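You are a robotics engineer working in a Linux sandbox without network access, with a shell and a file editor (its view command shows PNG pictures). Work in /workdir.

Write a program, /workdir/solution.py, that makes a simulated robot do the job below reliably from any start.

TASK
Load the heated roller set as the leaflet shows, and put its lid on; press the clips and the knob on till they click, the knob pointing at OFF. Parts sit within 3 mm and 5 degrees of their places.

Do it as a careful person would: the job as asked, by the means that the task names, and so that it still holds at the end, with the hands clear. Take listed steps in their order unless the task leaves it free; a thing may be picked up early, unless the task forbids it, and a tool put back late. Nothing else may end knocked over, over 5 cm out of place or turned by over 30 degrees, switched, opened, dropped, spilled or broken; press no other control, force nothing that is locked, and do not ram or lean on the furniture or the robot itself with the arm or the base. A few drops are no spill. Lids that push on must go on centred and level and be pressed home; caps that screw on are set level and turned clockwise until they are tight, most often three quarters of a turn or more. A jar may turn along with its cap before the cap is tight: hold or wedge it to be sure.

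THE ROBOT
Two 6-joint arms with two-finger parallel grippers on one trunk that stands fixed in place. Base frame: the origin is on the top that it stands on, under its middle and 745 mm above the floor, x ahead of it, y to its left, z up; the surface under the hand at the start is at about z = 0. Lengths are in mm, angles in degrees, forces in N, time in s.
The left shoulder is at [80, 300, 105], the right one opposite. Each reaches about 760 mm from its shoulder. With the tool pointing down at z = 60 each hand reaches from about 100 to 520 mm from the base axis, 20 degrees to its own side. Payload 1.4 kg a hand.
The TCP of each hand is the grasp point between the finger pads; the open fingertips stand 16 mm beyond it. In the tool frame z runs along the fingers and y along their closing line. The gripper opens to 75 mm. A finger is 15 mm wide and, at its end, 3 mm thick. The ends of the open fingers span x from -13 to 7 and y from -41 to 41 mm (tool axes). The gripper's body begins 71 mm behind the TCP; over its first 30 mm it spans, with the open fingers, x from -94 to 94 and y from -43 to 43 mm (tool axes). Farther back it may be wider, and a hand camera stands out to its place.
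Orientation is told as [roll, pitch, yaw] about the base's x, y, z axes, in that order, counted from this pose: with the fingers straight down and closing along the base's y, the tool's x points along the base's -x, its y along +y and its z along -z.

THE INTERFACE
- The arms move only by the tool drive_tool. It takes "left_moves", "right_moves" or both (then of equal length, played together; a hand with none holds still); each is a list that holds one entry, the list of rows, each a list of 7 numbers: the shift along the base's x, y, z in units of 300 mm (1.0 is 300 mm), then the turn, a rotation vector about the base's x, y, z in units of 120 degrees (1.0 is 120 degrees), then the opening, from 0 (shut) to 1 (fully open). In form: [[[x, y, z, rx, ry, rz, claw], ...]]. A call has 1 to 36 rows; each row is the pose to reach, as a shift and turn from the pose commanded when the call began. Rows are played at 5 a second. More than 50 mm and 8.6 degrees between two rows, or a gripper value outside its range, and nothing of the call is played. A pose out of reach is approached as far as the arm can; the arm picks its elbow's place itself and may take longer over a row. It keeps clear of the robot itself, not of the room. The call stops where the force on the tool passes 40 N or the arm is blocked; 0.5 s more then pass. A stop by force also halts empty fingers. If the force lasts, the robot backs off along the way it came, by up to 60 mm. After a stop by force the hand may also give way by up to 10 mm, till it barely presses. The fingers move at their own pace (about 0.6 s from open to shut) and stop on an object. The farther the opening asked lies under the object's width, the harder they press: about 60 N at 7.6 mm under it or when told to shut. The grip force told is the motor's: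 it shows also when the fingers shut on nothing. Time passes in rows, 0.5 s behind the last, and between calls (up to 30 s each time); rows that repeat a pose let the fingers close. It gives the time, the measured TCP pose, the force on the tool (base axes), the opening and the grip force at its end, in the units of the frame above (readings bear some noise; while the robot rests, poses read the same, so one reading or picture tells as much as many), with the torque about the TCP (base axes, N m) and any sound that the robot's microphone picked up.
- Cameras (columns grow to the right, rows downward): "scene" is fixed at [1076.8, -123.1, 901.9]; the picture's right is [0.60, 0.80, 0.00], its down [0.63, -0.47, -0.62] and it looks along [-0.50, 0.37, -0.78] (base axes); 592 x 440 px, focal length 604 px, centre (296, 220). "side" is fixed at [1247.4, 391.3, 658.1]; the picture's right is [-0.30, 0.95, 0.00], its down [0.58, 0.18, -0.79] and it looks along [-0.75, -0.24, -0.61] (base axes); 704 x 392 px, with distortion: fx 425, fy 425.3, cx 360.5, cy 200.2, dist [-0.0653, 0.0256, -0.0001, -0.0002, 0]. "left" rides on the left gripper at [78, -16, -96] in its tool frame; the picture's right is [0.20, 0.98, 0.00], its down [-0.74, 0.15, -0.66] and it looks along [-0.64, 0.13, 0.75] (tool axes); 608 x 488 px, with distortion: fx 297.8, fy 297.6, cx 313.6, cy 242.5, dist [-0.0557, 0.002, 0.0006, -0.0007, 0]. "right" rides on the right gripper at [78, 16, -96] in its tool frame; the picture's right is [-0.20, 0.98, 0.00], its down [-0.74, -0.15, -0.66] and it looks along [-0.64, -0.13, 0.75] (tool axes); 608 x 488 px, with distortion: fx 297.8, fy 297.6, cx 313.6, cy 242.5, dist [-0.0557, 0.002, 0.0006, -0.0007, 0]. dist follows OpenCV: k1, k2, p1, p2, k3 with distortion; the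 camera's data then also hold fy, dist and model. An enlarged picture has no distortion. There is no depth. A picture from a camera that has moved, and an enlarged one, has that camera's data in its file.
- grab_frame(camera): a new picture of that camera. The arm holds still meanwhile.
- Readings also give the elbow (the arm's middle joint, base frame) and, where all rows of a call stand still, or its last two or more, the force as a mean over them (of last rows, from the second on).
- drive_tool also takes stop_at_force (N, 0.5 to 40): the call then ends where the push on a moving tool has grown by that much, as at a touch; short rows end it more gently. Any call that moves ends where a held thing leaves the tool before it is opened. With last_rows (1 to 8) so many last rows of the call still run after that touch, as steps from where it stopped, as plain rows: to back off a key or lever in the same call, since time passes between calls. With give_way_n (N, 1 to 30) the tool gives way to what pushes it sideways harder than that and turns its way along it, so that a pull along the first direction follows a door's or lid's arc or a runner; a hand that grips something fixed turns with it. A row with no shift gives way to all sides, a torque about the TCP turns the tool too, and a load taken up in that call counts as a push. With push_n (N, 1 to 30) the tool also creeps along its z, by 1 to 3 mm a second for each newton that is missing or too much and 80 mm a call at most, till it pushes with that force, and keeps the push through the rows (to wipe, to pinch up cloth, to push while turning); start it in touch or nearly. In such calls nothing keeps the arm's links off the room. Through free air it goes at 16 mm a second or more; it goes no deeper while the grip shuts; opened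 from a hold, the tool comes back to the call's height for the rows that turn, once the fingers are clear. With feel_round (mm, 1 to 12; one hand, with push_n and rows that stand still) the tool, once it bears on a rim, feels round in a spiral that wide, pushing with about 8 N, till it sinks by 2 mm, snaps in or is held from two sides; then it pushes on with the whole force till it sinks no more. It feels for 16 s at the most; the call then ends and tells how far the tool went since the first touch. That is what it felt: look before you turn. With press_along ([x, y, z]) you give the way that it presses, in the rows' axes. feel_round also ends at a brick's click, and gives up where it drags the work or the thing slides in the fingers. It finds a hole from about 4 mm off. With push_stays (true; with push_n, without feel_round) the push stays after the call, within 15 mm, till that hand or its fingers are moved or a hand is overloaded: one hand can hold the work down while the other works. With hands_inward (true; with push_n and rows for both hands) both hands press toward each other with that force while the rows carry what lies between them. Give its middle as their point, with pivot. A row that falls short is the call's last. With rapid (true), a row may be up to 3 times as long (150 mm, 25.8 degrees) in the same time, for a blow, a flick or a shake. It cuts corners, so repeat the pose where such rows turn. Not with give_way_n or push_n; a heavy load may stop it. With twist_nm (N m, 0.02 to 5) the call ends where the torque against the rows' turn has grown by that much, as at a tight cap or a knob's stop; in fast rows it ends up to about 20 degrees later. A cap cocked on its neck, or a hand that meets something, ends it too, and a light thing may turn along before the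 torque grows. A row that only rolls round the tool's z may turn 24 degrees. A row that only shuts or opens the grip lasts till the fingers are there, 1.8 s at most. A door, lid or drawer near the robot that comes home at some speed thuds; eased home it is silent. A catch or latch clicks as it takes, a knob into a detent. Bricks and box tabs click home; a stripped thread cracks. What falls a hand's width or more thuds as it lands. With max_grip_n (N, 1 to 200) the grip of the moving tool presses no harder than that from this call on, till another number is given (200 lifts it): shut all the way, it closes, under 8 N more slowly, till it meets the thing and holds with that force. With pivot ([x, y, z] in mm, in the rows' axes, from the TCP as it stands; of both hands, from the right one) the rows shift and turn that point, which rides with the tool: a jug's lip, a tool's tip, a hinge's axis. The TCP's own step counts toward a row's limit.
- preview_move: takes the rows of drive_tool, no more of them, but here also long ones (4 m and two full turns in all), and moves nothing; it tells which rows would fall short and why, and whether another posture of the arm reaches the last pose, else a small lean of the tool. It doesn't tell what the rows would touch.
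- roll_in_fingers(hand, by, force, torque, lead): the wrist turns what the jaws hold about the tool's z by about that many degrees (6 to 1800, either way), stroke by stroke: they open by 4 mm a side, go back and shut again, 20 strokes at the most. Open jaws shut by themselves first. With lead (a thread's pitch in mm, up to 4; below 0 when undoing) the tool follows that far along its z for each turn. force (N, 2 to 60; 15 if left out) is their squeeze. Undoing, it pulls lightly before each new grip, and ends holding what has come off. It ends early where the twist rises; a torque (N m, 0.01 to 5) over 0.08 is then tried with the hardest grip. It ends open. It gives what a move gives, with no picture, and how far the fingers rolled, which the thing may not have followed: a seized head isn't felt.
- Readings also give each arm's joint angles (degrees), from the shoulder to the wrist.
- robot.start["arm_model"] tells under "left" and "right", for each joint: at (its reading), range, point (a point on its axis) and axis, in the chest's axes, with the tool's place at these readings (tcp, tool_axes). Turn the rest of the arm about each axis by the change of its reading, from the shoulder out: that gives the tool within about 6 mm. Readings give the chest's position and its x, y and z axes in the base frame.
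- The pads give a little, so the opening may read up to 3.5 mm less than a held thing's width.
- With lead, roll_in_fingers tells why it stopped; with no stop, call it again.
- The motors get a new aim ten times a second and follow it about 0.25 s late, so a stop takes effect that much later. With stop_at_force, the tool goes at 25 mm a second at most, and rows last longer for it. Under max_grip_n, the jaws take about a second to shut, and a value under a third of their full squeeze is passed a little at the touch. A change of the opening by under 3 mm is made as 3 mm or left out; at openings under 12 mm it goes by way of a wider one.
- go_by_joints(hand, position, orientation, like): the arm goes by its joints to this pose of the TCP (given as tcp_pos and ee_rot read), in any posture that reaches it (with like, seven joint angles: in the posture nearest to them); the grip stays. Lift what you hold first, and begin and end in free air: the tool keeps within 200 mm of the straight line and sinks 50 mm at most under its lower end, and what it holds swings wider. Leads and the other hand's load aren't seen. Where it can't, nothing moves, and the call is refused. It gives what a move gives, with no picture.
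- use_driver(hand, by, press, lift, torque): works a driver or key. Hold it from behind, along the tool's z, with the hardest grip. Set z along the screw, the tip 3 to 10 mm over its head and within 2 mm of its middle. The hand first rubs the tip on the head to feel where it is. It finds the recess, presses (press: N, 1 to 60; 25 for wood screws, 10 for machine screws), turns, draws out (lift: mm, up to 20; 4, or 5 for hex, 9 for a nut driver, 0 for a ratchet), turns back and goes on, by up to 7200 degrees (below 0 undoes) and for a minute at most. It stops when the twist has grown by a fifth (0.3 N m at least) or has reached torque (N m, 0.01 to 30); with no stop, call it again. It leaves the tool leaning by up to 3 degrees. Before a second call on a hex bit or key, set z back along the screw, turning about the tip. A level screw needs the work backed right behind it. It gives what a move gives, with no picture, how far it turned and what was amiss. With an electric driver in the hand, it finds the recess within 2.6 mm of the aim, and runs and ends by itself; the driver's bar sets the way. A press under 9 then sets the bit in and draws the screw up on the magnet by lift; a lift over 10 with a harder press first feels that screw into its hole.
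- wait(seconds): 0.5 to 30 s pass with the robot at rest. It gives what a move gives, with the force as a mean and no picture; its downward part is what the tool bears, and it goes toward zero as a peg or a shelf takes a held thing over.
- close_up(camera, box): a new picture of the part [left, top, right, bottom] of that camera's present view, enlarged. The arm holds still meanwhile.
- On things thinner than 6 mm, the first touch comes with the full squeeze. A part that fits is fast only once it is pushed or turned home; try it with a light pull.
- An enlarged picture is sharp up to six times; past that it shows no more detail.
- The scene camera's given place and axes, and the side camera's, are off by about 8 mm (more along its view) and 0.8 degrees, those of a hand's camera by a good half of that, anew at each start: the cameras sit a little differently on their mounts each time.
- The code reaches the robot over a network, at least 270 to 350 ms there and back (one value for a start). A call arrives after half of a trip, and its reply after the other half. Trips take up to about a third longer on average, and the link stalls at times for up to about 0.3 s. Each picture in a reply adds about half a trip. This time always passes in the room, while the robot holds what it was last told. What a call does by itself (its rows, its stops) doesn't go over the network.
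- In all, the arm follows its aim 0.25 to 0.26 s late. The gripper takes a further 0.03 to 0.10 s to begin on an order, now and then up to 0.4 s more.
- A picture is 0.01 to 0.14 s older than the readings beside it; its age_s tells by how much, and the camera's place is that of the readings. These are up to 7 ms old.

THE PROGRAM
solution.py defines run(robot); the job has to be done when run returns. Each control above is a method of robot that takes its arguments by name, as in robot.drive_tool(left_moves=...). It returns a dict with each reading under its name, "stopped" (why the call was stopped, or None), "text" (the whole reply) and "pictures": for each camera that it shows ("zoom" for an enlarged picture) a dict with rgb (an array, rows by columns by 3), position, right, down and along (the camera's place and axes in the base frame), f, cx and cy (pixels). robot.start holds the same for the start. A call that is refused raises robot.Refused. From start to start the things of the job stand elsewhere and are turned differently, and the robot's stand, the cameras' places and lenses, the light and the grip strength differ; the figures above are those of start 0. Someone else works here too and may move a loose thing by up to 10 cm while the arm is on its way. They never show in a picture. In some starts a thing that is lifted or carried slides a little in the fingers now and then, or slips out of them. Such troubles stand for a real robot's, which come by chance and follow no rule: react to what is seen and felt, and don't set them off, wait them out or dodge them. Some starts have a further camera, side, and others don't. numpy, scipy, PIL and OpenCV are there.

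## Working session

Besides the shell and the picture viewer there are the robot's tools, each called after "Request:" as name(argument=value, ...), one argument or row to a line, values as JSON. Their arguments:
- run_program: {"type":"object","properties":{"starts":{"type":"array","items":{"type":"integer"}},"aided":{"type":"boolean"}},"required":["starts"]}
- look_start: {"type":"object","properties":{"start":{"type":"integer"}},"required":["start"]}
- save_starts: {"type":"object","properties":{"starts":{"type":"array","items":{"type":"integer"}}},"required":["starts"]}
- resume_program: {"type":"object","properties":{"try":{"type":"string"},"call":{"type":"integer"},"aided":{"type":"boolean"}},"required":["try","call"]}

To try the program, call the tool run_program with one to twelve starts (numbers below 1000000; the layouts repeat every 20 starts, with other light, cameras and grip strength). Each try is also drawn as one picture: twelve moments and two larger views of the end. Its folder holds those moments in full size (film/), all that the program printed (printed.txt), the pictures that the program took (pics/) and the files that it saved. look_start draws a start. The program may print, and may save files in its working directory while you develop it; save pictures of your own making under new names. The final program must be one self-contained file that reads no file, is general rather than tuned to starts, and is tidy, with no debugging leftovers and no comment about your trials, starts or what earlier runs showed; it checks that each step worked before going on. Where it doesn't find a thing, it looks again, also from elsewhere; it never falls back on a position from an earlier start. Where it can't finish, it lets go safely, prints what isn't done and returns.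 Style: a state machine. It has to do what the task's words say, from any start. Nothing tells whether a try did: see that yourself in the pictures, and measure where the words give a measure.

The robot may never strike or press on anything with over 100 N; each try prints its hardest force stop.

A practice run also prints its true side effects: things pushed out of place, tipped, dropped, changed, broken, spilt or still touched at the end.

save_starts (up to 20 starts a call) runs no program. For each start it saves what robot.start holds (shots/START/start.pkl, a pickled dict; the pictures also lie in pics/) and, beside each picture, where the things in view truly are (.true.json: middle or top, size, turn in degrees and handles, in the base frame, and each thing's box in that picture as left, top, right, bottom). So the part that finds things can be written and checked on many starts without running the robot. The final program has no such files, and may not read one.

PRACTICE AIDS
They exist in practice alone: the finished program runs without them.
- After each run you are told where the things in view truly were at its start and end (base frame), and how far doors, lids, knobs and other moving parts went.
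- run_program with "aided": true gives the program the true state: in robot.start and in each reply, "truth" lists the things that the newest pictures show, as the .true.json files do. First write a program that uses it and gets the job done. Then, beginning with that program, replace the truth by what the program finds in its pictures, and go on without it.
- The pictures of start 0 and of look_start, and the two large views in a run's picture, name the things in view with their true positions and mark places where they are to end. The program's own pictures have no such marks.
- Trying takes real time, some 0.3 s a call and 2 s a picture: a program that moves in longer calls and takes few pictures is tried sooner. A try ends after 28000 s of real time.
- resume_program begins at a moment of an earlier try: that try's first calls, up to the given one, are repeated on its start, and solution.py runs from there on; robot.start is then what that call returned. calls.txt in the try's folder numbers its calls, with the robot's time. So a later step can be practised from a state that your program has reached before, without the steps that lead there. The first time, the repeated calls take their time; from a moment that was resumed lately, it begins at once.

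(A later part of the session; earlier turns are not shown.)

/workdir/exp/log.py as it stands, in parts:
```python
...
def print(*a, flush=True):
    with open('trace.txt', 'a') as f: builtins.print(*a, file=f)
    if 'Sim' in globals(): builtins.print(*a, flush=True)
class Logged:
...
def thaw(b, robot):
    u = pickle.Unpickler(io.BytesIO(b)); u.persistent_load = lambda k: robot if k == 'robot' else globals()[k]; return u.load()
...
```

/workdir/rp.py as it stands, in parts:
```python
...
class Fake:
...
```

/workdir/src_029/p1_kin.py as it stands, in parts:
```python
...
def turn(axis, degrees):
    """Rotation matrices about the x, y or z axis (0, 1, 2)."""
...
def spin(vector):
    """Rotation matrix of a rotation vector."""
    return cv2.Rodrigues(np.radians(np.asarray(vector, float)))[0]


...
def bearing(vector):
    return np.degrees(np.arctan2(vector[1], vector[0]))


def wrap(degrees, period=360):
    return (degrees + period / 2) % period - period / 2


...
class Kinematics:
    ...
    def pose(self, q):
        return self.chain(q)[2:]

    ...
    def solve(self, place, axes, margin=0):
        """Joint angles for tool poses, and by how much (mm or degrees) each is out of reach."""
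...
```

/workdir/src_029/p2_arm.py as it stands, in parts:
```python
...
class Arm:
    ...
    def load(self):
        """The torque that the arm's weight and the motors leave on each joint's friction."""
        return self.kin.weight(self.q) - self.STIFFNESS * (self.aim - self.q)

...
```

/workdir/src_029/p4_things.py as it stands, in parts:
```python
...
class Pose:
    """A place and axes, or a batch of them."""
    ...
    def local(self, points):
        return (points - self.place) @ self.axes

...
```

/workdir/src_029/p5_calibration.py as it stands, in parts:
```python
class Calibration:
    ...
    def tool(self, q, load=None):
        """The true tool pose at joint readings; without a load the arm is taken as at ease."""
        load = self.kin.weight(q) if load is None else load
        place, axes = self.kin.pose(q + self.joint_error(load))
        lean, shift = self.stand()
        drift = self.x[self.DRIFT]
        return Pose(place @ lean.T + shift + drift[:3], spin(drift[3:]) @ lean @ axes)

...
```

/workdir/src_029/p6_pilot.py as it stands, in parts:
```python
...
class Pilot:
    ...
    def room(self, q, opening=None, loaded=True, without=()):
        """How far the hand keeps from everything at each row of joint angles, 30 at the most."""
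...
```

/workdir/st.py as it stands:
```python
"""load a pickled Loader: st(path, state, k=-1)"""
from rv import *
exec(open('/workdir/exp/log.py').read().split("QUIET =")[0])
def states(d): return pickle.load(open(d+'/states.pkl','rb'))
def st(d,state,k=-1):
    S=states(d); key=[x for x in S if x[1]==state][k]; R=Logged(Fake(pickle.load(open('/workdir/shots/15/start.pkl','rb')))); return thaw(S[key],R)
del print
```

View /workdir/v/a.png

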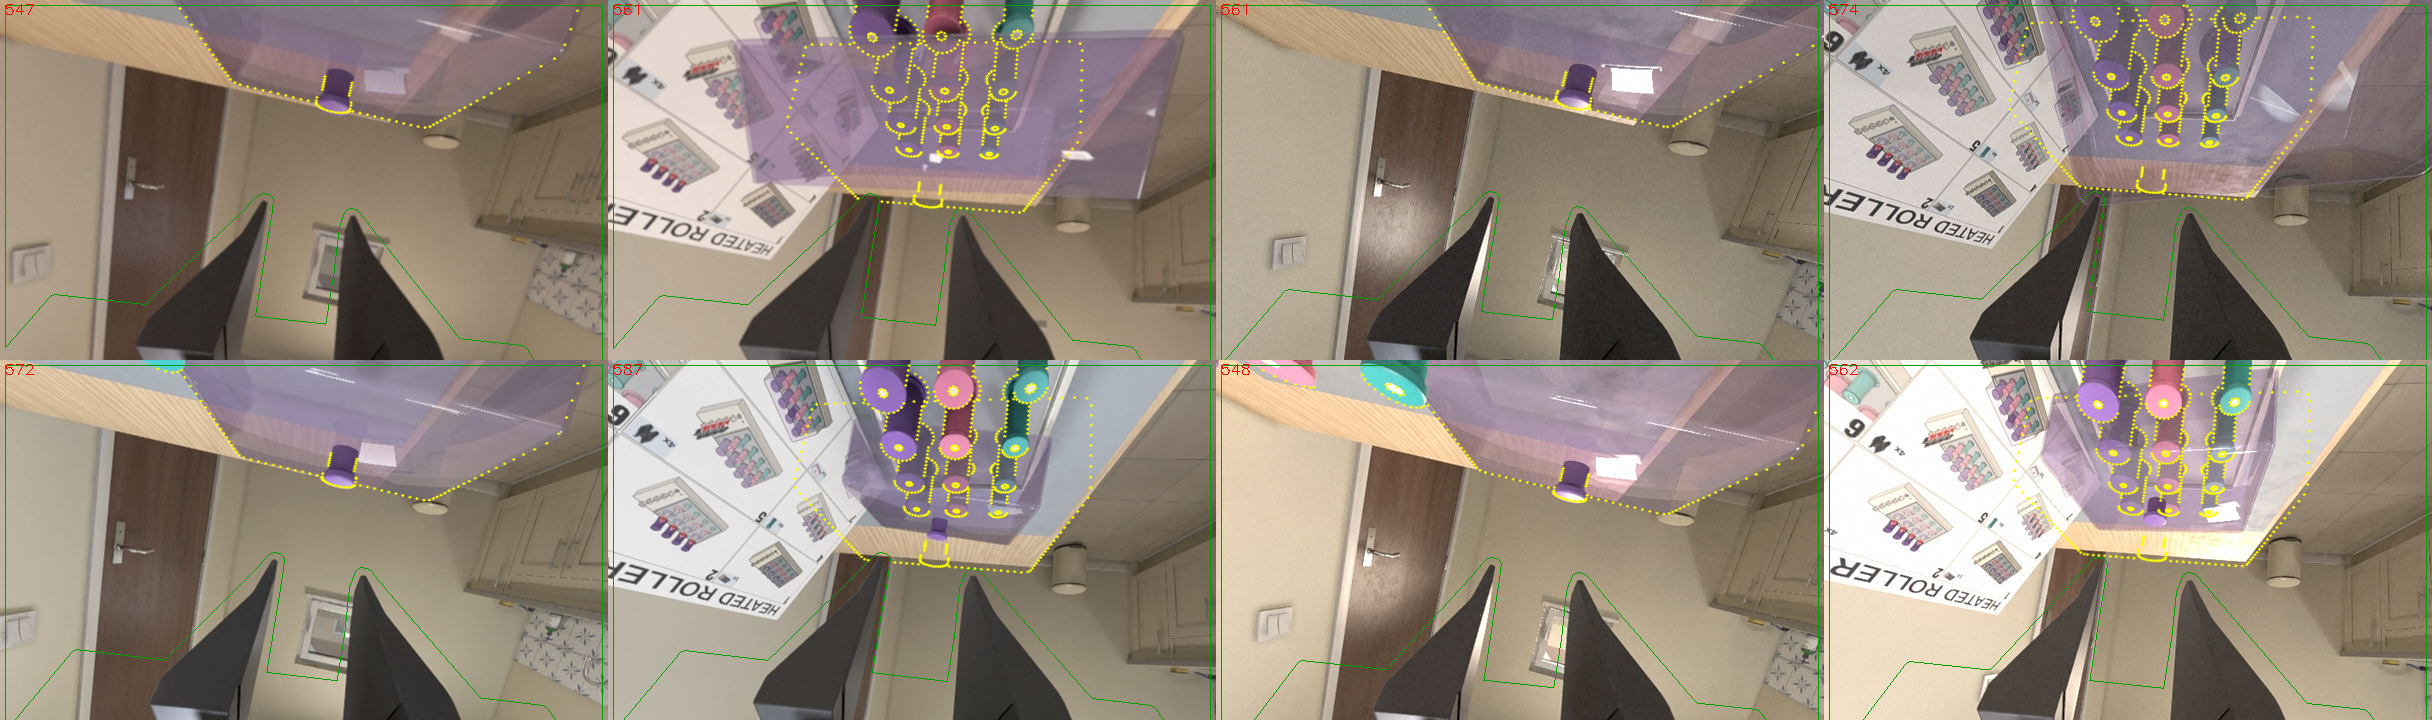

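```bash
cd /workdir && cat > k19.py <<'E'
from st import *
np.set_printoptions(precision=1,suppress=True,linewidth=200,sign=' ')
for a in sys.argv[1:]:
    run,x,y=a.split(':'); x=int(x); y=int(y)
    L=pickle.load(open(f'runs/{run}/log.pkl','rb')); print(run); S=states('runs/'+run)
    key=max([k for k in S if k[0]<=y-3],key=lambda k:k[0]); ld=thaw(S[key],Logged(Fake(pickle.load(open('/workdir/shots/15/start.pkl','rb')))))
    cal=ld.pilot.calibration; kin=ld.pilot.kin; H=ld.heater
    Hs=[t for l in L[:x] for t in l.get('truth',[]) if t['name']=='roller heater'][-1]; Ht=Pose([*Hs['centre'][:2],0],turn(2,wrap(Hs['yaw']-180)))
    for i in range(x,y+1):
        l=L[i]; T={t['name']:t for t in l.get('truth',[])}; t=T.get('roller lid')
        s=''
        if 'left_joint angles' in l:
            q=np.array(l['left_joint angles'])[kin.USED]; h=cal.tool(q); s='tcp %s lean %.0f head %.0f w %s'%(H.local(h.place),np.degrees(np.arccos(-h.axes[2,2])),bearing(h.axes[:,2]),l['left_gripper_width'])
            if ld.part is not None and ld.part.carrier: 
                p=h@ld.part.hold; s+=' bel %s tilt %s'%(H.local(p.place+48*p.axes[:,2]),p.axes[:2,2]*57.3)
        print(i,l['call'][:5],s,'| true',t and (Ht.local(np.array(t['centre'])),t['yaw'],t['tilt']))
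E
python3 k19.py 029_start51:495:508 029_start31:509:522 029_start54:520:534 029_start36:496:509 029_start42:509:520 | cut -c1-200
```

```text
029_start51
495 close  | true (array([ 237.8,  123.4,   57. ]), -93.0, 0)
496 drive tcp [ 239.2  123.2  115.7] lean 80 head -9 w 42.5 bel [ 244.5  122.2   70.2] tilt [-0.3  0.4] | true (array([ 237.8,  123.4,   57. ]), -93.0, 0)
497 drive tcp [ 238.7  124.2  103.5] lean 79 head -9 w 42.5 bel [ 243.1  123.2   57.9] tilt [ 0.8  0.4] | true (array([ 237.8,  123.4,   57. ]), -93.0, 0)
498 drive tcp [ 238.7  124.2  102.7] lean 79 head -9 w 26.9 bel [ 243.1  123.2   57.1] tilt [ 0.9  0.4] | true (array([ 237.8,  123.4,   57. ]), -93.0, 0)
499 drive tcp [ 239.5  124.8  113.3] lean 78 head -9 w 26.9 bel [ 243.2  123.8   67.6] tilt [ 1.8  0.3] | true (array([ 236.8,  124.3,   66. ]), -93.0, 0)
500 drive tcp [ 31.5  -3.9 225.2] lean 80 head -7 w 26.9 bel [ 36.9  -4.3 179.7] tilt [-0.3 -0.1] | true (array([ 72.2,  -4.5, 204. ]), -91.0, 66)
501 drive tcp [ 33.7  -5.8 223.5] lean 80 head -7 w 26.9 bel [ 39.2  -6.3 178. ] tilt [-0.5 -0. ] | true (array([ 74.2,  -5.4, 203. ]), -91.0, 66)
502 drive tcp [ 34.   -4.8 223.5] lean 80 head -7 w 26.9 bel [ 39.5  -5.3 178. ] tilt [-0.5 -0. ] | true (array([ 74.2,  -5.4, 203. ]), -91.0, 66)
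503 drive tcp [ 36.4  -5.8 219. ] lean 83 head -8 w 26.9 bel [ 43.6  -7.1 173.8] tilt [-2.6  0.9] | true (array([ 77.3,  -8.3, 202. ]), -91.0, 69)
504 drive tcp [ 36.4  -5.8 219. ] lean 83 head -8 w 26.9 bel [ 43.6  -7.1 173.8] tilt [-2.6  0.9] | true (array([ 77.3,  -8.3, 201. ]), -91.0, 69)
505 drive tcp [ 36.4  -5.8 219. ] lean 83 head -8 w 44.5 bel [ 43.6  -7.1 173.8] tilt [-2.6  0.9] | true (array([ 73.3,  -7.4, 197. ]), -95.0, 77)
506 drive tcp [ 37.7  -5.5 306.1] lean 81 head -7 w 44.5 bel [ 43.6  -6.2 260.7] tilt [-1.   0.2] | true (array([-15.2,   4.5, 161. ]), -93.0, 152)
507 drive tcp [-74.6   8.6 267. ] lean 38 head -19 w 44.5 bel [-99.8  16.  229.4] tilt [ 36.  -11.6] | true (array([-15.2,   4.5, 161. ]), -93.0, 152)
508 close  | true (array([-15.2,   4.5, 161. ]), -93.0, 152)
029_start31
509 close  | true (array([ 237.9,  122.4,   57. ]), -93.0, 0)
510 drive tcp [ 236.8  125.3  110.6] lean 78 head -9 w 42.6 bel [ 241.   124.7   64.6] tilt [-0.6  0.3] | true (array([ 237.9,  122.4,   57. ]), -93.0, 0)
511 drive tcp [ 236.2  122.7  107.3] lean 77 head -9 w 42.6 bel [ 240.   122.    61.3] tilt [-0.2  0.3] | true (array([ 237.9,  122.4,   57. ]), -93.0, 0)
512 drive tcp [ 237.4  124.1  102.8] lean 77 head -9 w 42.6 bel [ 240.9  123.6   56.7] tilt [ 0.1  0.1] | true (array([ 237.9,  122.4,   57. ]), -93.0, 0)
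513 drive tcp [ 237.5  124.4  102.8] lean 77 head -9 w 26.9 bel [ 241.   123.9   56.7] tilt [ 0.1  0. ] | true (array([ 236.9,  122.3,   57. ]), -93.0, 0)
514 drive tcp [ 235.6  125.2  127.6] lean 76 head -9 w 26.9 bel [ 238.5  124.7   81.4] tilt [ 0.9  0. ] | true (array([ 236.8,  123.3,   82. ]), -92.0, 0)
515 drive tcp [ 29.   -0.6 228.7] lean 77 head -7 w 26.9 bel [ 32.9  -0.9 182.6] tilt [-0.3 -0. ] | true (array([ 72.1,  -2.5, 207. ]), -92.0, 74)
516 drive tcp [ 33.9  -4.8 219.8] lean 77 head -8 w 26.9 bel [ 37.4  -5.1 173.7] tilt [ 0.2 -0.1] | true (array([ 78.3,  -8.3, 204. ]), -93.0, 74)
517 drive tcp [ 35.3  -4.9 219. ] lean 78 head -8 w 26.9 bel [ 40.   -5.3 173. ] tilt [-1.3  0.1] | true (array([ 80.3,  -8.2, 203. ]), -93.0, 73)
518 drive tcp [ 35.3  -4.9 219. ] lean 78 head -8 w 26.9 bel [ 40.   -5.3 173. ] tilt [-1.3  0.1] | true (array([ 80.3,  -8.2, 203. ]), -93.0, 73)
519 drive tcp [ 35.2  -4.5 218.6] lean 78 head -8 w 44.8 bel [ 39.8  -4.9 172.6] tilt [-1.3 -0. ] | true (array([ 71.2,  -4.5, 197. ]), -95.0, 79)
520 drive tcp [ 33.8  -3.6 310.5] lean 79 head -8 w 45.0 bel [ 38.8  -4.1 264.5] tilt [-1.7  0.2] | true (array([-55.7,  49.1, 146. ]), -97.0, 129)
521 drive tcp [-77.5   9.5 276.7] lean 40 head -18 w 45.0 bel [-101.2   16.4  237.6] tilt [ 32.7 -10.5] | true (array([-55.7,  49.1, 146. ]), -97.0, 129)
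522 close  | true (array([-55.7,  49.1, 146. ]), -97.0, 129)
029_start54
520 close  | true (array([ 242.,  124.,   57.]), -91.0, 0)
521 drive tcp [ 233.5  127.3  130.9] lean 79 head -7 w 42.5 bel [ 238.5  126.9   87.1] tilt [-1.1 -0.2] | true (array([ 242.,  124.,   57.]), -91.0, 0)
522 drive tcp [ 235.3  125.9   97.8] lean 77 head -8 w 42.5 bel [ 239.   125.4   53.9] tilt [ 0.6 -0.2] | true (array([ 242.,  124.,   57.]), -91.0, 0)
523 drive tcp [ 237.   126.4  102.2] lean 78 head -8 w 42.5 bel [ 241.4  125.8   58.3] tilt [-0.4  0. ] | true (array([ 242.,  124.,   57.]), -91.0, 0)
524 drive tcp [ 237.   127.   101.7] lean 78 head -7 w 26.8 bel [ 241.5  126.4   57.9] tilt [-0.4  0. ] | true (array([ 242.,  124.,   57.]), -91.0, 0)
525 drive tcp [ 236.1  127.3  114.2] lean 77 head -7 w 26.8 bel [ 239.8  126.7   70.2] tilt [ 0.6 -0. ] | true (array([ 239.,  124.,   67.]), -91.0, 1)
526 drive tcp [ 36.   -6.5 231.2] lean 79 head -7 w 26.8 bel [ 40.9  -7.4 187.4] tilt [-1.   0.3] | true (array([ 67., -11., 194.]), -90.0, 36)
527 drive tcp [ 37.6  -6.1 229. ] lean 79 head -7 w 26.8 bel [ 42.4  -6.9 185.2] tilt [-0.9  0.3] | true (array([ 68., -11., 193.]), -90.0, 36)
528 drive tcp [ 37.4  -6.  228.6] lean 78 head -7 w 26.8 bel [ 42.2  -6.8 184.8] tilt [-0.8  0.3] | true (array([ 69., -11., 193.]), -90.0, 36)
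529 drive tcp [ 39.7  -7.7 220.6] lean 81 head -7 w 26.8 bel [ 45.9  -9.1 177. ] tilt [-2.7  1. ] | true (array([ 72., -13., 186.]), -90.0, 38)
530 drive tcp [ 39.7  -7.7 220.6] lean 81 head -7 w 26.8 bel [ 45.9  -9.1 177. ] tilt [-2.7  1. ] | true (array([ 72., -13., 186.]), -90.0, 38)
531 drive tcp [ 39.7  -7.7 221. ] lean 81 head -7 w 44.8 bel [ 46.   -9.1 177.4] tilt [-2.7  1. ] | true (array([126., -20.,  97.]), -92.0, 12)
532 drive tcp [ 40.   -8.3 304.2] lean 79 head -7 w 44.8 bel [ 45.4  -9.3 260.5] tilt [-1.6  0.6] | true (array([126., -20.,  97.]), -92.0, 11)
533 drive tcp [-71.8   6.3 268.2] lean 39 head -17 w 44.8 bel [-95.   13.8 231.4] tilt [ 34.5 -10.6] | true (array([126., -20.,  97.]), -92.0, 11)
534 close  | true (array([126., -20.,  97.]), -92.0, 11)
029_start36
496 close  | true (array([ 240.,  121.,   57.]), -91.0, 0)
497 drive tcp [ 236.2  121.2  117.5] lean 79 head -13 w 42.8 bel [ 243.   119.4   73.4] tilt [-2.3  0.7] | true (array([ 240.,  121.,   57.]), -91.0, 0)
498 drive tcp [ 233.9  121.6  101. ] lean 76 head -13 w 42.8 bel [ 238.9  120.3   56.7] tilt [ 0.1  0.2] | true (array([ 240.,  121.,   57.]), -91.0, 0)
499 drive tcp [ 233.9  121.6  101.8] lean 76 head -13 w 26.8 bel [ 239.   120.3   57.5] tilt [-0.   0.2] | true (array([ 240.,  121.,   57.]), -91.0, 0)
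500 drive tcp [ 233.9  122.2  121.9] lean 75 head -13 w 26.8 bel [ 238.2  121.    77.5] tilt [ 0.9  0.1] | true (array([ 238.,  122.,   76.]), -91.0, 1)
501 drive tcp [ 31.   -6.  221.9] lean 76 head -12 w 26.9 bel [ 35.9  -6.9 177.6] tilt [ 0.3 -0.3] | true (array([ 50., -12., 179.]), -91.0, 18)
502 drive tcp [ 32.6  -7.3 214.3] lean 75 head -12 w 26.9 bel [ 37.   -7.6 169.9] tilt [ 0.9 -1.1] | true (array([ 51., -11., 170.]), -91.0, 17)
503 drive tcp [ 32.9  -8.5 215.4] lean 75 head -12 w 26.9 bel [ 37.6  -9.  171. ] tilt [ 0.5 -0.8] | true (array([ 52., -11., 172.]), -91.0, 17)
504 drive tcp [ 32.7  -5.  203.4] lean 76 head -12 w 26.9 bel [ 37.6  -5.9 159. ] tilt [ 0.2 -0.3] | true (array([ 51., -10., 161.]), -91.0, 18)
505 drive tcp [ 31.3  -3.4 199.6] lean 75 head -12 w 26.9 bel [ 35.5  -4.1 155.1] tilt [ 1.1 -0.6] | true (array([ 49.,  -9., 156.]), -91.0, 17)
506 drive tcp [ 31.   -4.4 199.6] lean 75 head -12 w 44.9 bel [ 35.2  -5.  155.1] tilt [ 1.1 -0.6] | true (array([ 69., -11., 106.]), -85.0, 0)
507 drive tcp [ 29.7  -4.2 301.5] lean 75 head -12 w 44.9 bel [ 34.   -4.8 257.1] tilt [ 0.9 -0.6] | true (array([ 69., -11., 106.]), -85.0, 0)
508 drive tcp [-87.2  11.7 273.8] lean 40 head -17 w 44.9 bel [-108.4   18.   235. ] tilt [32.6 -9.6] | true (array([ 69., -11., 106.]), -85.0, 0)
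509 close  | true (array([ 69., -11., 106.]), -85.0, 0)
029_start42
509 close  | true (array([ 245.,  119.,   57.]), -91.0, 0)
510 drive tcp [ 242.2  119.9  103.1] lean 77 head -14 w 42.9 bel [ 247.8  118.2   58. ] tilt [ 0.3  0.2] | true (array([ 245.,  119.,   57.]), -91.0, 0)
511 drive tcp [ 242.2  120.5  102.3] lean 77 head -14 w 26.7 bel [ 247.6  118.9   57.1] tilt [ 0.4  0.1] | true (array([ 245.,  118.,   57.]), -91.0, 0)
512 drive tcp [ 241.   119.7  122.1] lean 76 head -14 w 26.7 bel [ 245.8  118.1   76.9] tilt [ 1.3  0.2] | true (array([ 243.,  118.,   76.]), -91.0, 1)
513 drive tcp [ 31.1  -5.6 223.6] lean 76 head -13 w 26.7 bel [ 36.3  -6.8 178.4] tilt [ 0.7 -0.2] | true (array([ 37.,  -8., 178.]), -90.0, 5)
514 drive tcp [ 33.2  -5.9 214.7] lean 75 head -13 w 26.7 bel [ 37.9  -6.7 169.4] tilt [ 1.5 -0.7] | true (array([ 38.,  -8., 169.]), -90.0, 4)
515 drive tcp [ 33.   -5.5 216.8] lean 79 head -13 w 26.7 bel [ 40.   -7.4 171.9] tilt [-1.5  0.6] | true (array([ 40.,  -8., 172.]), -90.0, 7)
516 drive tcp [ 32.9  -5.4 216.4] lean 78 head -13 w 26.7 bel [ 39.8  -7.1 171.5] tilt [-1.4  0.5] | true (array([ 40.,  -8., 172.]), -90.0, 7)
517 drive tcp [ 32.9  -5.4 216.4] lean 78 head -13 w 43.9 bel [ 39.8  -7.1 171.5] tilt [-1.4  0.5] | true (array([ 39.,  -5., 161.]), -88.0, 0)
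518 drive tcp [ 32.1  -5.  308. ] lean 79 head -13 w 43.9 bel [ 39.2  -6.9 263.1] tilt [-1.7  0.6] | true (array([ 39.,  -5., 161.]), -88.0, 0)
519 drive tcp [-77.1  13.4 273.6] lean 40 head -20 w 43.9 bel [-98.2  21.2 234.1] tilt [ 32.5 -11.7] | true (array([ 39.,  -5., 161.]), -88.0, 0)
520 close  | true (array([ 39.,  -5., 161.]), -88.0, 0)
```

```bash
cd /workdir && cat src/p2_arm.py; cat > k20.py <<'E'
from st import *
np.set_printoptions(precision=1,suppress=True,linewidth=200,sign=' ')
for a in sys.argv[1:]:
    run,x=a.split(':'); x=int(x)
    L=pickle.load(open(f'runs/{run}/log.pkl','rb')); print(run); S=states('runs/'+run)
    key=[k for k in S if k[0]==x-1 and k[1]=='set_down'][0]; ld=thaw(S[key],Logged(Fake(pickle.load(open('/workdir/shots/15/start.pkl','rb')))))
    cal=ld.pilot.calibration; kin=ld.pilot.kin; H=ld.heater
    p,R=kin.pose(ld.arm.aim); print('q',ld.arm.q,'aim-q',ld.arm.aim-ld.arm.q)
    for r in np.array(L[x]['args']['left_moves'][0]):
        c=kin.solve(p+300*r[:3],spin(120*r[3:6])@R)[0]; h=cal.tool(c); lid=h@ld.part.hold
        print(c,H.local(lid.place),'room %.0f'%ld.pilot.room(c[None])[0])
    print('end',np.array(L[x]['left_joint angles'])[kin.USED], L[x]['time']-L[x-1]['time'])
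E
python3 k20.py 029_start51:500 029_start42:513 029_start57:486
```

```text
class Interrupted(Exception):
    """A step did not go as planned; the state machine decides what comes next."""


class HeaterLost(Interrupted):
    """The heater is not where it was."""


class Arm:
    """Drives the soft joints, adding to each aim what friction will take off it.

    All joint angles here are readings, not true angles.
    """

    STIFFNESS = np.radians([80, 80, 80, 10, 10, 10])
    FRICTION = np.array([[0.6, 0.25, 0.05, 1.0, 1.1, 0.8], [0.6, 0.75, 0.5, 1.0, 1.1, 0.8]])
    FRICTION_PER_LOAD = np.array([0, 0.13, 0.15, 0.2, 0.2, 0.2])
    SCATTER = np.array([0.07, 0.2, 0.35, 0.25, 0.12, 0.13])
    LAG_ROWS = np.array([0.3, 0.3, 0.3, 0.7, 0.7, 0.7])
    MAX_OPENING = 75.0

    def __init__(self, robot):
        self.robot = robot
        self.kin = Kinematics(robot.start)
        self.friction = self.FRICTION.copy()
        self.opening, self.payload = self.MAX_OPENING, 0.0
        self.clicked = False
        self.read(robot.start)
        self.aim = self.q
        self.aim_known = False

    def read(self, reply):
        self.width = reply["left_gripper_width"]
        self.force = np.array(reply["left_contact_force"])
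        self.reply = reply
        self.clicked |= any(word in str(reply.get("heard")) for word in ("snap", "click"))
        rough = np.array(reply["left_joint angles"])[self.kin.USED]
        self.q = self.sharpen(rough, reply["left_tcp_pos"], self.kin.pose(rough)[1], 1.0)

    def sharpen(self, q, place, axes, trust):
        """Joint angles near q that fit a reported tool pose."""
        for _ in range(2):
            now, now_axes = self.kin.pose(q)
            scale = np.repeat([0.3, 1 / trust], 3)
            jacobian = self.kin.jacobian(q) * scale[:, None]
            miss = np.r_[place - now, spin_of(axes @ now_axes.T)] * scale
            q = q + np.linalg.solve(jacobian.T @ jacobian + 0.3 * np.eye(6), jacobian.T @ miss)
        return q

    def strides(self, path, shift):
        """The length of each step of a joint path in rows that shift the tool so far at most."""
        places, axes = self.kin.pose(path)
        swings = norm(spin_of(axes[1:] @ np.swapaxes(axes[:-1], 1, 2)))
        return np.maximum(norm(np.diff(places, axis=0)) / shift, swings / 7.2)

    def send(self, aims):
        """Plays joint aims as rows; returns why the arm was stopped, if it was."""
        rows = [self.aim]
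        for aim in np.clip(aims, *self.kin.limits.T):
            parts = int(10.6 * self.strides(np.linspace(rows[-1], aim, 13), 42).max()) + 1
            rows += list(np.linspace(rows[-1], aim, parts + 1)[1:])
        for first in range(1, len(rows), 36):
            chunk = np.array(rows[first:first + 36])
            origin, origin_axes = self.kin.pose(self.aim)
            places, axes = self.kin.pose(chunk)
            table = np.c_[(places - origin) / 300, spin_of(axes @ origin_axes.T) / 120,
                          np.full(len(chunk), self.opening / self.MAX_OPENING)]
            self.read(self.robot.drive_tool(left_moves=[table.tolist()]))
            self.aim = chunk[-1]
            if self.reply["stopped"] or "out of reach" in self.reply["text"]:
                self.aim, self.aim_known = self.q, False
                return self.reply["stopped"] or "a pose was out of reach"
        return None

    def anchor(self, q):
        """Goes to q by an absolute order, after which the aim is known again."""
        place, axes = self.kin.pose(q)
        angles = Rotation.from_matrix(axes @ turn(1, 180)).as_euler("xyz", degrees=True)
        self.read(self.robot.go_by_joints(hand="left", position=place.tolist(),
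                                          orientation=angles.tolist()))
        self.aim, self.aim_known = q, True

    def load(self):
        """The torque that the arm's weight and the motors leave on each joint's friction."""
        return self.kin.weight(self.q) - self.STIFFNESS * (self.aim - self.q)

    def offsets(self, q, ways, push):
        """What to add to the aim for joints to slide their ways (0: to rest) and to push."""
        grown = self.FRICTION_PER_LOAD * abs(self.kin.weight(q))
        rising, falling = self.friction[0] + grown, self.friction[1] + grown
        points, lines, place, _ = self.kin.chain(q)
        torque = np.cross(lines, place[..., None, :] - points) @ (push + self.payload * Z) / 1000
        return (rising - falling) / 2 + ways * (rising + falling) / 2 + torque / self.STIFFNESS

    def follow(self, path, push=0 * Z, learn=False):
        """Follows joint angles, one row each, and comes to rest with the joints unstrained.

        In free air it may learn from how far each joint fell short.
        """
        path = np.vstack([self.q, path])
        steps = np.diff(path, axis=0)
        way, run, ways = np.zeros(6), np.zeros(6), []
        for step in steps:
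            run = np.where(step * run > 0, run + step, step)
            way = np.where(abs(run) > 0.05, np.sign(run), way)
            ways.append(way)
        leads = self.LAG_ROWS * (steps[1:] + steps[:-1]) / 2
        rows = np.vstack([path[0], path[1:-1] + leads, [path[-1]] * 4])
        ways = np.array([ways[0], *ways, way, way, 0 * way])
        stopped = self.send(rows + self.offsets(rows, ways, push))
        if learn and not stopped:
            joints = np.flatnonzero(abs(run) > (0.05 if len(steps) == 1 else 1))
            short = np.clip((path[-1] - self.q) * way, -0.6, 0.6)
            stuck = (self.q - path[0]) * way < 0.04
            gain = np.where(stuck, 1, 0.35 if len(steps) == 1 else 0.15)
            self.friction[(way[joints] < 0).astype(int), joints] += (gain * short)[joints]
            self.friction = np.clip(self.friction, self.FRICTION - 0.7, self.FRICTION + 0.9)
        return stopped

    def paced(self, path, speed, ease=False):
        """Resamples a dense joint path into rows, at a tool speed in mm a row."""
        total = np.r_[0, np.cumsum(self.strides(path, speed) + 1e-6)]
        shares = np.ones(int(np.ceil(total[-1] + ease)))
        if ease:
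            shares[-2:] = [0.65, 0.3][-len(shares):]
        marks = np.cumsum(shares) / shares.sum() * total[-1]
        return np.stack([np.interp(marks, total, joint) for joint in path.T], -1)

    def grip(self, opening):
        self.opening = float(np.clip(opening, 0, self.MAX_OPENING))
        self.send([self.aim])
029_start51
q [ 2.6 71.3 28.4  4.2 83.3 -3.3] aim-q [ 0.  -2.2 -1.  -1.4 -0.2  0.1]
[ 2.7 67.7 27.7  2.5 83.3 -3.2] [ 252.2  122.5   80.8] room 30
[ 2.7 65.1 27.7  2.4 83.3 -3.2] [ 252.6  122.6  114.1] room 30
[ 2.7 63.2 27.7  2.4 83.3 -3.2] [ 251.9  122.7  139.6] room 30
[ 2.7 61.3 27.7  2.4 83.3 -3.2] [ 250.4  122.8  163.7] room 30
[ 2.7 60.2 27.7  2.4 83.3 -3.2] [ 249.2  122.9  177.5] room 30
[ 3.1 58.7 29.3  1.5 84.5 -3. ] [ 247.5  120.1  186.5] room 30
[ 7.3 50.2 43.3 -3.5 90.  -1.4] [ 226.4   80.2  192.4] room 30
[10.3 43.  54.1 -5.8 93.1 -0.8] [ 199.8   54.5  196. ] room 30
[13.2 36.1 64.5 -8.1 96.1 -0.3] [ 169.5   32.8  196.3] room 30
[ 16.   29.4  74.5 -10.3  99.1   0.2] [ 136.6   15.3  193.5] room 30
[ 18.7  23.   84.1 -12.5 101.9   0.7] [ 102.2    2.1  187.9] room 30
[ 21.2  17.2  92.9 -14.2 104.3   1.1] [ 68.3  -7.2 179.4] room 30
[ 22.5  13.9  97.8 -15.  105.3   1.3] [ 48.2 -11.6 172.7] room 30
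[ 23.   12.7  99.6 -15.2 105.5   1.4] [ 40.2 -13.3 169.4] room 30
[ 22.9  13.   99.2 -15.  105.2   1.3] [ 41.4 -13.4 169.3] room 30
[ 22.9  13.   99.2 -15.  105.2   1.3] [ 41.4 -13.4 169.3] room 30
[ 22.9  13.   99.2 -15.  105.2   1.3] [ 41.4 -13.4 169.3] room 30
[ 22.2  14.7  98.  -13.4 104.2   0.5] [ 44.7  -9.  156. ] room 30
end [ 22.2  15.4  99.8 -12.7 104.4   0.2] 5.2000000000000455
029_start42
q [ 2.  65.7 35.4  3.2 76.6 -5.3] aim-q [ 0.  -1.3 -0.7 -2.6 -0.   0. ]
[ 2.1 62.1 34.8  1.2 76.6 -5.2] [ 255.5  116.    87.3] room 30
[ 2.1 59.9 34.8  1.2 76.6 -5.2] [ 255.8  116.   115.8] room 30
[ 2.1 58.2 34.8  1.2 76.7 -5.2] [ 255.2  116.1  137.7] room 30
[ 2.1 56.6 34.8  1.2 76.7 -5.2] [ 254.1  116.2  158.4] room 30
[ 2.1 55.6 34.8  1.2 76.7 -5.2] [ 253.2  116.2  170.3] room 30
[ 2.6 54.2 36.2  0.5 77.7 -5. ] [ 251.2  113.5  177.9] room 30
[ 6.7 46.5 48.4 -3.3 83.1 -3.1] [ 226.9   76.   183.4] room 30
[ 9.6 39.8 57.9 -5.1 86.1 -2.3] [ 199.5   51.8  187.9] room 30
[12.5 33.3 67.2 -6.9 89.  -1.6] [ 169.1   31.2  189.4] room 30
[15.3 26.9 76.3 -8.7 91.9 -0.9] [ 136.3   14.4  188.1] room 30
[ 18.   20.6  85.2 -10.4  94.7  -0.3] [ 102.     1.4  183.9] room 30
[ 20.6  14.9  93.4 -11.8  97.1   0.3] [ 68.3  -7.8 176.9] room 30
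[ 22.   11.6  98.1 -12.5  98.2   0.6] [ 48.2 -12.1 171.1] room 30
[ 22.5  10.4  99.8 -12.6  98.4   0.6] [ 40.3 -13.9 168.2] room 30
[ 22.4  10.7  99.4 -12.4  98.1   0.5] [ 41.5 -14.  168.1] room 30
[ 22.4  10.7  99.4 -12.4  98.1   0.5] [ 41.5 -14.  168.1] room 30
[ 22.4  10.7  99.4 -12.4  98.1   0.5] [ 41.5 -14.  168.1] room 30
[ 21.7  12.4  98.3 -11.3  96.8  -0.4] [ 45. -10. 156.] room 30
end [21.7 13.5 98.8 -8.5 96.8 -0.3] 5.0
029_start57Traceback (most recent call last):
  File "/workdir/k20.py", line 6, in <module>
    key=[k for k in S if k[0]==x-1 and k[1]=='set_down'][0]; ld=thaw(S[key],Logged(Fake(pickle.load(open('/workdir/shots/15/start.pkl','rb')))))
        ~~~~~~~~~~~~~~~~~~~~~~~~~~~~~~~~~~~~~~~~~~~~~~~~^^^
IndexError: list index out of range
```

```bash
cd /workdir && awk '/\] stretch/{f=1} f' runs/029_start57/trace.txt | head -75 | cut -c1-170
```

```text
[478 946s] stretch
  look #480 due seen 166.0 0.99 3.1 at [576.6 288.1 203.1] lean 44 heading -15
pinch 733.9350064568296 [245.4 121.6   8.1] 76 -10 11 [ 0.2 64.4 42.4 -3.9 77.4 -4.6] 15.593170355836207 0.0
  look #482   16.0 0.0 0.0 at [689.  263.8 177.1] lean 57 heading -15
pinch 730.9824022491646 [242.5 122.6   9. ] 76 -10 11 [ 0.1 63.4 44.2 -4.6 77.4 -4.6] 16.456139987257416 0.0
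pinched [-0.3 -0.1 -3. ]
[485 963s] grasp
[487 967s] carry
[487 967s] set_down
  look #495 due seen 168.0 0.76 0.5 at [467.1 150.3 273.5] lean 40 heading -18
[495 986s] choose
[495 986s] approach
  look #497  seen 37.0 0.78 0.4 at [593.8 133.6 249.9] lean 56 heading -14
  look #499  seen 70.0 0.89 1.3 at [592.9 133.6 206.8] lean 56 heading -14
[500 996s] grasp
[502 999s] carry
[502 999s] set_down
  look #511  seen 61.0 0.7 0.9 at [246.1  90.3 179.2] lean 7 heading -46
[511 1024s] choose
[511 1024s] approach
  look #513   0.0 0.0 0.0 at [275.3  80.6 143.8] lean 48 heading -110
  look #515   0.0 0.0 0.0 at [276.   81.3 101. ] lean 48 heading -111
[517 1037s] grasp
[519 1041s] carry
[519 1041s] align
align: there is no clear way
[519 1041s] recover
[520 1045s] carry
[520 1045s] align
align: there is no clear way
[520 1045s] recover
[521 1048s] carry
[521 1048s] align
align: there is no clear way
[521 1048s] recover
[522 1051s] carry
[522 1051s] align
align: there is no clear way
[522 1051s] recover
[523 1054s] carry
[523 1054s] align
align: there is no clear way
[523 1054s] recover
[524 1056s] carry
[524 1056s] align
align: there is no clear way
[524 1056s] recover
[525 1059s] carry
[525 1059s] align
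align: there is no clear way
[525 1059s] recover
[526 1062s] carry
[526 1062s] align
align: there is no clear way
[526 1062s] recover
[527 1064s] carry
[527 1064s] align
align: there is no clear way
[527 1064s] recover
[528 1067s] carry
[528 1067s] align
align: there is no clear way
[528 1067s] recover
[529 1070s] carry
[529 1070s] align
align: there is no clear way
[529 1070s] recover
[530 1073s] carry
[530 1073s] align
align: there is no clear way
[530 1073s] set_down
  look #538  seen 35.0 0.91 1.2 at [192.6  62.6 179.5] lean 8 heading -57
[538 1095s] withdraw
Not done: lid
```

```bash
cd /workdir && grep -v "^    fit" runs/029_start33/trace.txt | sed -n 20,175p | cut -c1-190
```

```text
[33 90s] grasp
[35 95s] carry
[35 95s] hook
  look #37 due seen 93.0 0.97 3.6 at [601.4 204.5 202.2] lean 44 heading -15
pinch 767.1729343580228 [276.2  40.3   9. ] 64 0 11 [ 9.  70.7 22.6 20.6 90.  -0.6] -9.372017110884514 133.56106437212398
hook [-39.   92.9   0. ] 12 16 18 6 [ 15.1  67.1  44.1 -13.6  87.7 -74.8] 10.356050753622569
hooked [-0.5 -0.3 -5.3]
swept [ 0.3 -2.4 -5.7]
[44 122s] carry
[44 122s] hook
  look #46 due seen 161.0 0.94 2.3 at [563.5 287.7 199.2] lean 43 heading -15
pinch 725.5942089217913 [243.3 125.2   8.5] 72 -5 11 [ 1.3 63.4 40.8  1.7 84.  -2.7] 13.391007713146337 0.0
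[46 127s] carry
[46 127s] set_down
  look #53 due seen 98.0 0.95 0.5 at [351.3 268.7 163.7] lean 8 heading -1
[53 145s] choose
[53 145s] approach
  look #55   6.0 0.0 0.0 at [375.8 284.1 101.9] lean 57 heading -28
  look #57   0.0 0.0 0.0 at [374.2 283.4  64. ] lean 56 heading -33
[59 158s] grasp
[61 161s] carry
  look #63 due seen 107.0 0.98 1.7 at [588.1 109.5 168.5] lean 56 heading -17
[63 166s] align
  look #65  seen 42.0 0.95 0.2 at [659.2  92.9 150.6] lean 55 heading -16
[70 178s] insert
inserted [ 0.5  0.3 13.4] 16.0
[72 183s] release
[74 187s] verify
  look #75   29.0 0.0 0.0 at [659.2  90.2 160.7] lean 57 heading -17
seated large roller 1.0 0.94 [-0.7  0.3 -0.2] [ 0.  -0.2  0. ]
[75 187s] choose
[75 187s] approach
  look #77   8.0 0.0 0.0 at [270.6 217.2 102.1] lean 48 heading 11
[77 192s] choose
[77 192s] approach
  look #79   10.0 0.0 0.0 at [271.  215.  100.9] lean 48 heading 11
  look #81   0.0 0.0 0.0 at [271.9 215.6  64.1] lean 49 heading 14
[83 204s] grasp
[85 207s] carry
STOPPED 86 stopped in row 6 (left hand): the held thing left the tool; the commanded pose is now the measured one
carry: the arm was stopped: stopped in row 6 (left hand): the held thing left the tool; the commanded pose is now the measured one
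[86 210s] recover
[88 213s] search
  look #92   0.0 0.0 0.0 at [291.3 242.5 139.7] lean 11 heading -38
[92 220s] choose
[92 220s] approach
  look #94   14.0 0.0 0.0 at [271.1 214.8 101. ] lean 48 heading -79
[94 226s] choose
[94 226s] approach
  look #96   8.0 0.0 0.0 at [270.1 214.9 101.7] lean 49 heading 10
  look #98   0.0 0.0 0.0 at [270.1 215.3  62.6] lean 48 heading 4
[98 238s] grasp
[100 243s] carry
  look #102 due seen 164.0 0.98 2.3 at [553.1 111.1 164.4] lean 47 heading -20
[102 247s] align
  look #104 due seen 120.0 0.98 3.8 at [605.3  90.4 148.8] lean 46 heading -20
[109 260s] insert
inserted [ 0.1 -1.2 16. ] 16.0
[111 264s] release
[113 268s] verify
  look #114 due seen 119.0 0.99 3.1 at [607.5  89.3 145.3] lean 48 heading -21
seated large roller 1.0 0.48 [-0.9 -0.1 -0.3] [-0.2  0.1 -0. ]
[114 268s] choose
[114 268s] approach
  look #116 due seen 133.0 0.89 1.5 at [335.9  83.6 104.5] lean 40 heading 16
  look #118   2.0 0.0 0.0 at [337.6  82.1  60.3] lean 40 heading 11
[118 276s] grasp
[120 280s] carry
  look #122 due seen 198.0 0.98 1.2 at [520.1 102.3 174.3] lean 41 heading -20
[122 284s] align
  look #124 due seen 189.0 0.96 1.5 at [553.6  90.4 157.4] lean 39 heading -20
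[129 297s] insert
inserted [ 9.6 -2.8 30.7] 16.0
[132 304s] align
  look #134 due seen 188.0 0.96 0.2 at [539.6  95.6 165.4] lean 45 heading -20
[139 316s] insert
inserted [ 5.7 -1.8 36.4] 16.0
[141 321s] release
[143 324s] verify
  look #144 due seen 182.0 0.91 0.4 at [543.9  92.9 148.9] lean 48 heading -21
seated large roller 0 0.48 [0. 0. 0.] [0. 0. 0.]
  look #146 due seen 236.0 0.9 1.3 at [534.5  93.6 151.5] lean 28 heading -35
seated large roller 0.39 0.72 [0. 0. 0.] [0. 0. 0.]
  look #148 due seen 288.0 0.89 7.1 at [497.2  81.9 191.3] lean 29 heading -5
seated large roller 0.26 0.49 [0. 0. 0.] [0. 0. 0.]
  look #150 due seen 252.0 0.88 4.7 at [538.8 101.7 159.1] lean 29 heading -16
seated large roller 0.32 0.56 [0. 0. 0.] [0. 0. 0.]
[150 335s] choose
[150 335s] approach
  look #152 due seen 79.0 0.94 0.8 at [535.1  94.8 183.3] lean 63 heading -25
approach: the large roller is not where it was
[152 340s] recover
[154 344s] search
  look #156 due seen 144.0 0.85 3.5 at [414.7  89.3 129.9] lean 30 heading -71
  look #158 due seen 148.0 0.98 0.8 at [470.5 297.8 107.7] lean 20 heading -83
  look #160 due seen 255.0 0.91 0.4 at [577.5 334.1 119.2] lean 40 heading -55
  look #162  seen 60.0 1.0 1.0 at [317.8 133.6 149.1] lean 10 heading -96
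  look #164 due seen 249.0 0.91 2.6 at [561.3 298.2 211.7] lean 42 heading -35
  look #166 due seen 207.0 0.95 5.4 at [308.  261.8 149.3] lean 10 heading -94
  look #168   0.0 0.0 0.0 at [235.  133.7 148.1] lean 11 heading -116
  look #170   0.0 0.0 0.0 at [232.6 246.4 113.8] lean 10 heading -114
[170 379s] choose
[170 379s] approach
  look #172  seen 46.0 0.87 1.1 at [204.7 151.4  98.6] lean 37 heading 44
[172 394s] choose
[172 394s] approach
  look #174  seen 60.0 0.83 1.1 at [203.6 150.3 101.4] lean 36 heading 43
  look #176   0.0 0.0 0.0 at [204.8 148.1  62.9] lean 36 heading 44
[176 400s] grasp
[178 405s] carry
  look #180 due seen 215.0 0.98 0.3 at [519.6 102.3 174. ] lean 36 heading -21
[180 410s] align
  look #182 due seen 238.0 0.95 8.2 at [527.6  93.9 147.5] lean 29 heading -23
align: the hand does not come to its place
[187 423s] recover
[188 426s] carry
  look #190 due seen 205.0 0.91 1.0 at [521.7 105.5 179.1] lean 37 heading -20
[190 428s] align
  look #192 due seen 195.0 0.9 0.1 at [553.   90.5 166.1] lean 37 heading -21
align: the hand does not come to its place
[197 441s] recover
[198 444s] carry
  look #200 due seen 200.0 0.92 0.5 at [519.  104.2 185. ] lean 38 heading -20
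[200 446s] align
  look #202 due seen 191.0 0.9 5.1 at [556.5  94.1 166.3] lean 38 heading -21
align: the hand does not come to its place
[207 459s] recover
[208 461s] carry
  look #210 due seen 217.0 0.9 0.3 at [516.6  97.4 187.5] lean 38 heading -22
[210 463s] align
  look #212 due seen 187.0 0.87 0.8 at [556.8  96.2 166.1] lean 37 heading -20
align: the hand does not come to its place
[217 476s] recover
[218 479s] carry
  look #220 due seen 221.0 0.91 1.3 at [515.6  97.9 188.8] lean 38 heading -23
[220 481s] align
  look #222 due seen 189.0 0.89 0.8 at [556.5  96.5 166.2] lean 36 heading -20
align: the hand does not come to its place
[227 494s] recover
[228 496s] carry
  look #230 due seen 215.0 0.92 0.5 at [519.1 100.5 187.6] lean 37 heading -23
[230 498s] align
  look #232 due seen 186.0 0.89 6.4 at [557.5  97.2 166.4] lean 37 heading -20
align: the hand does not come to its place
[237 512s] recover
[238 514s] carry
  look #240 due seen 229.0 0.91 1.3 at [520.5  96.3 179. ] lean 35 heading -23
[240 516s] align
  look #242 due seen 188.0 0.9 0.6 at [557.7  96.4 166.2] lean 36 heading -20
align: the hand does not come to its place
[247 529s] recover
[248 531s] carry
  look #250 due seen 216.0 0.92 1.8 at [521.7 103.7 181.3] lean 36 heading -22
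[250 534s] align
  look #252 due seen 195.0 0.9 0.2 at [552.1  85.  166.2] lean 36 heading -21
align: the hand does not come to its place
```

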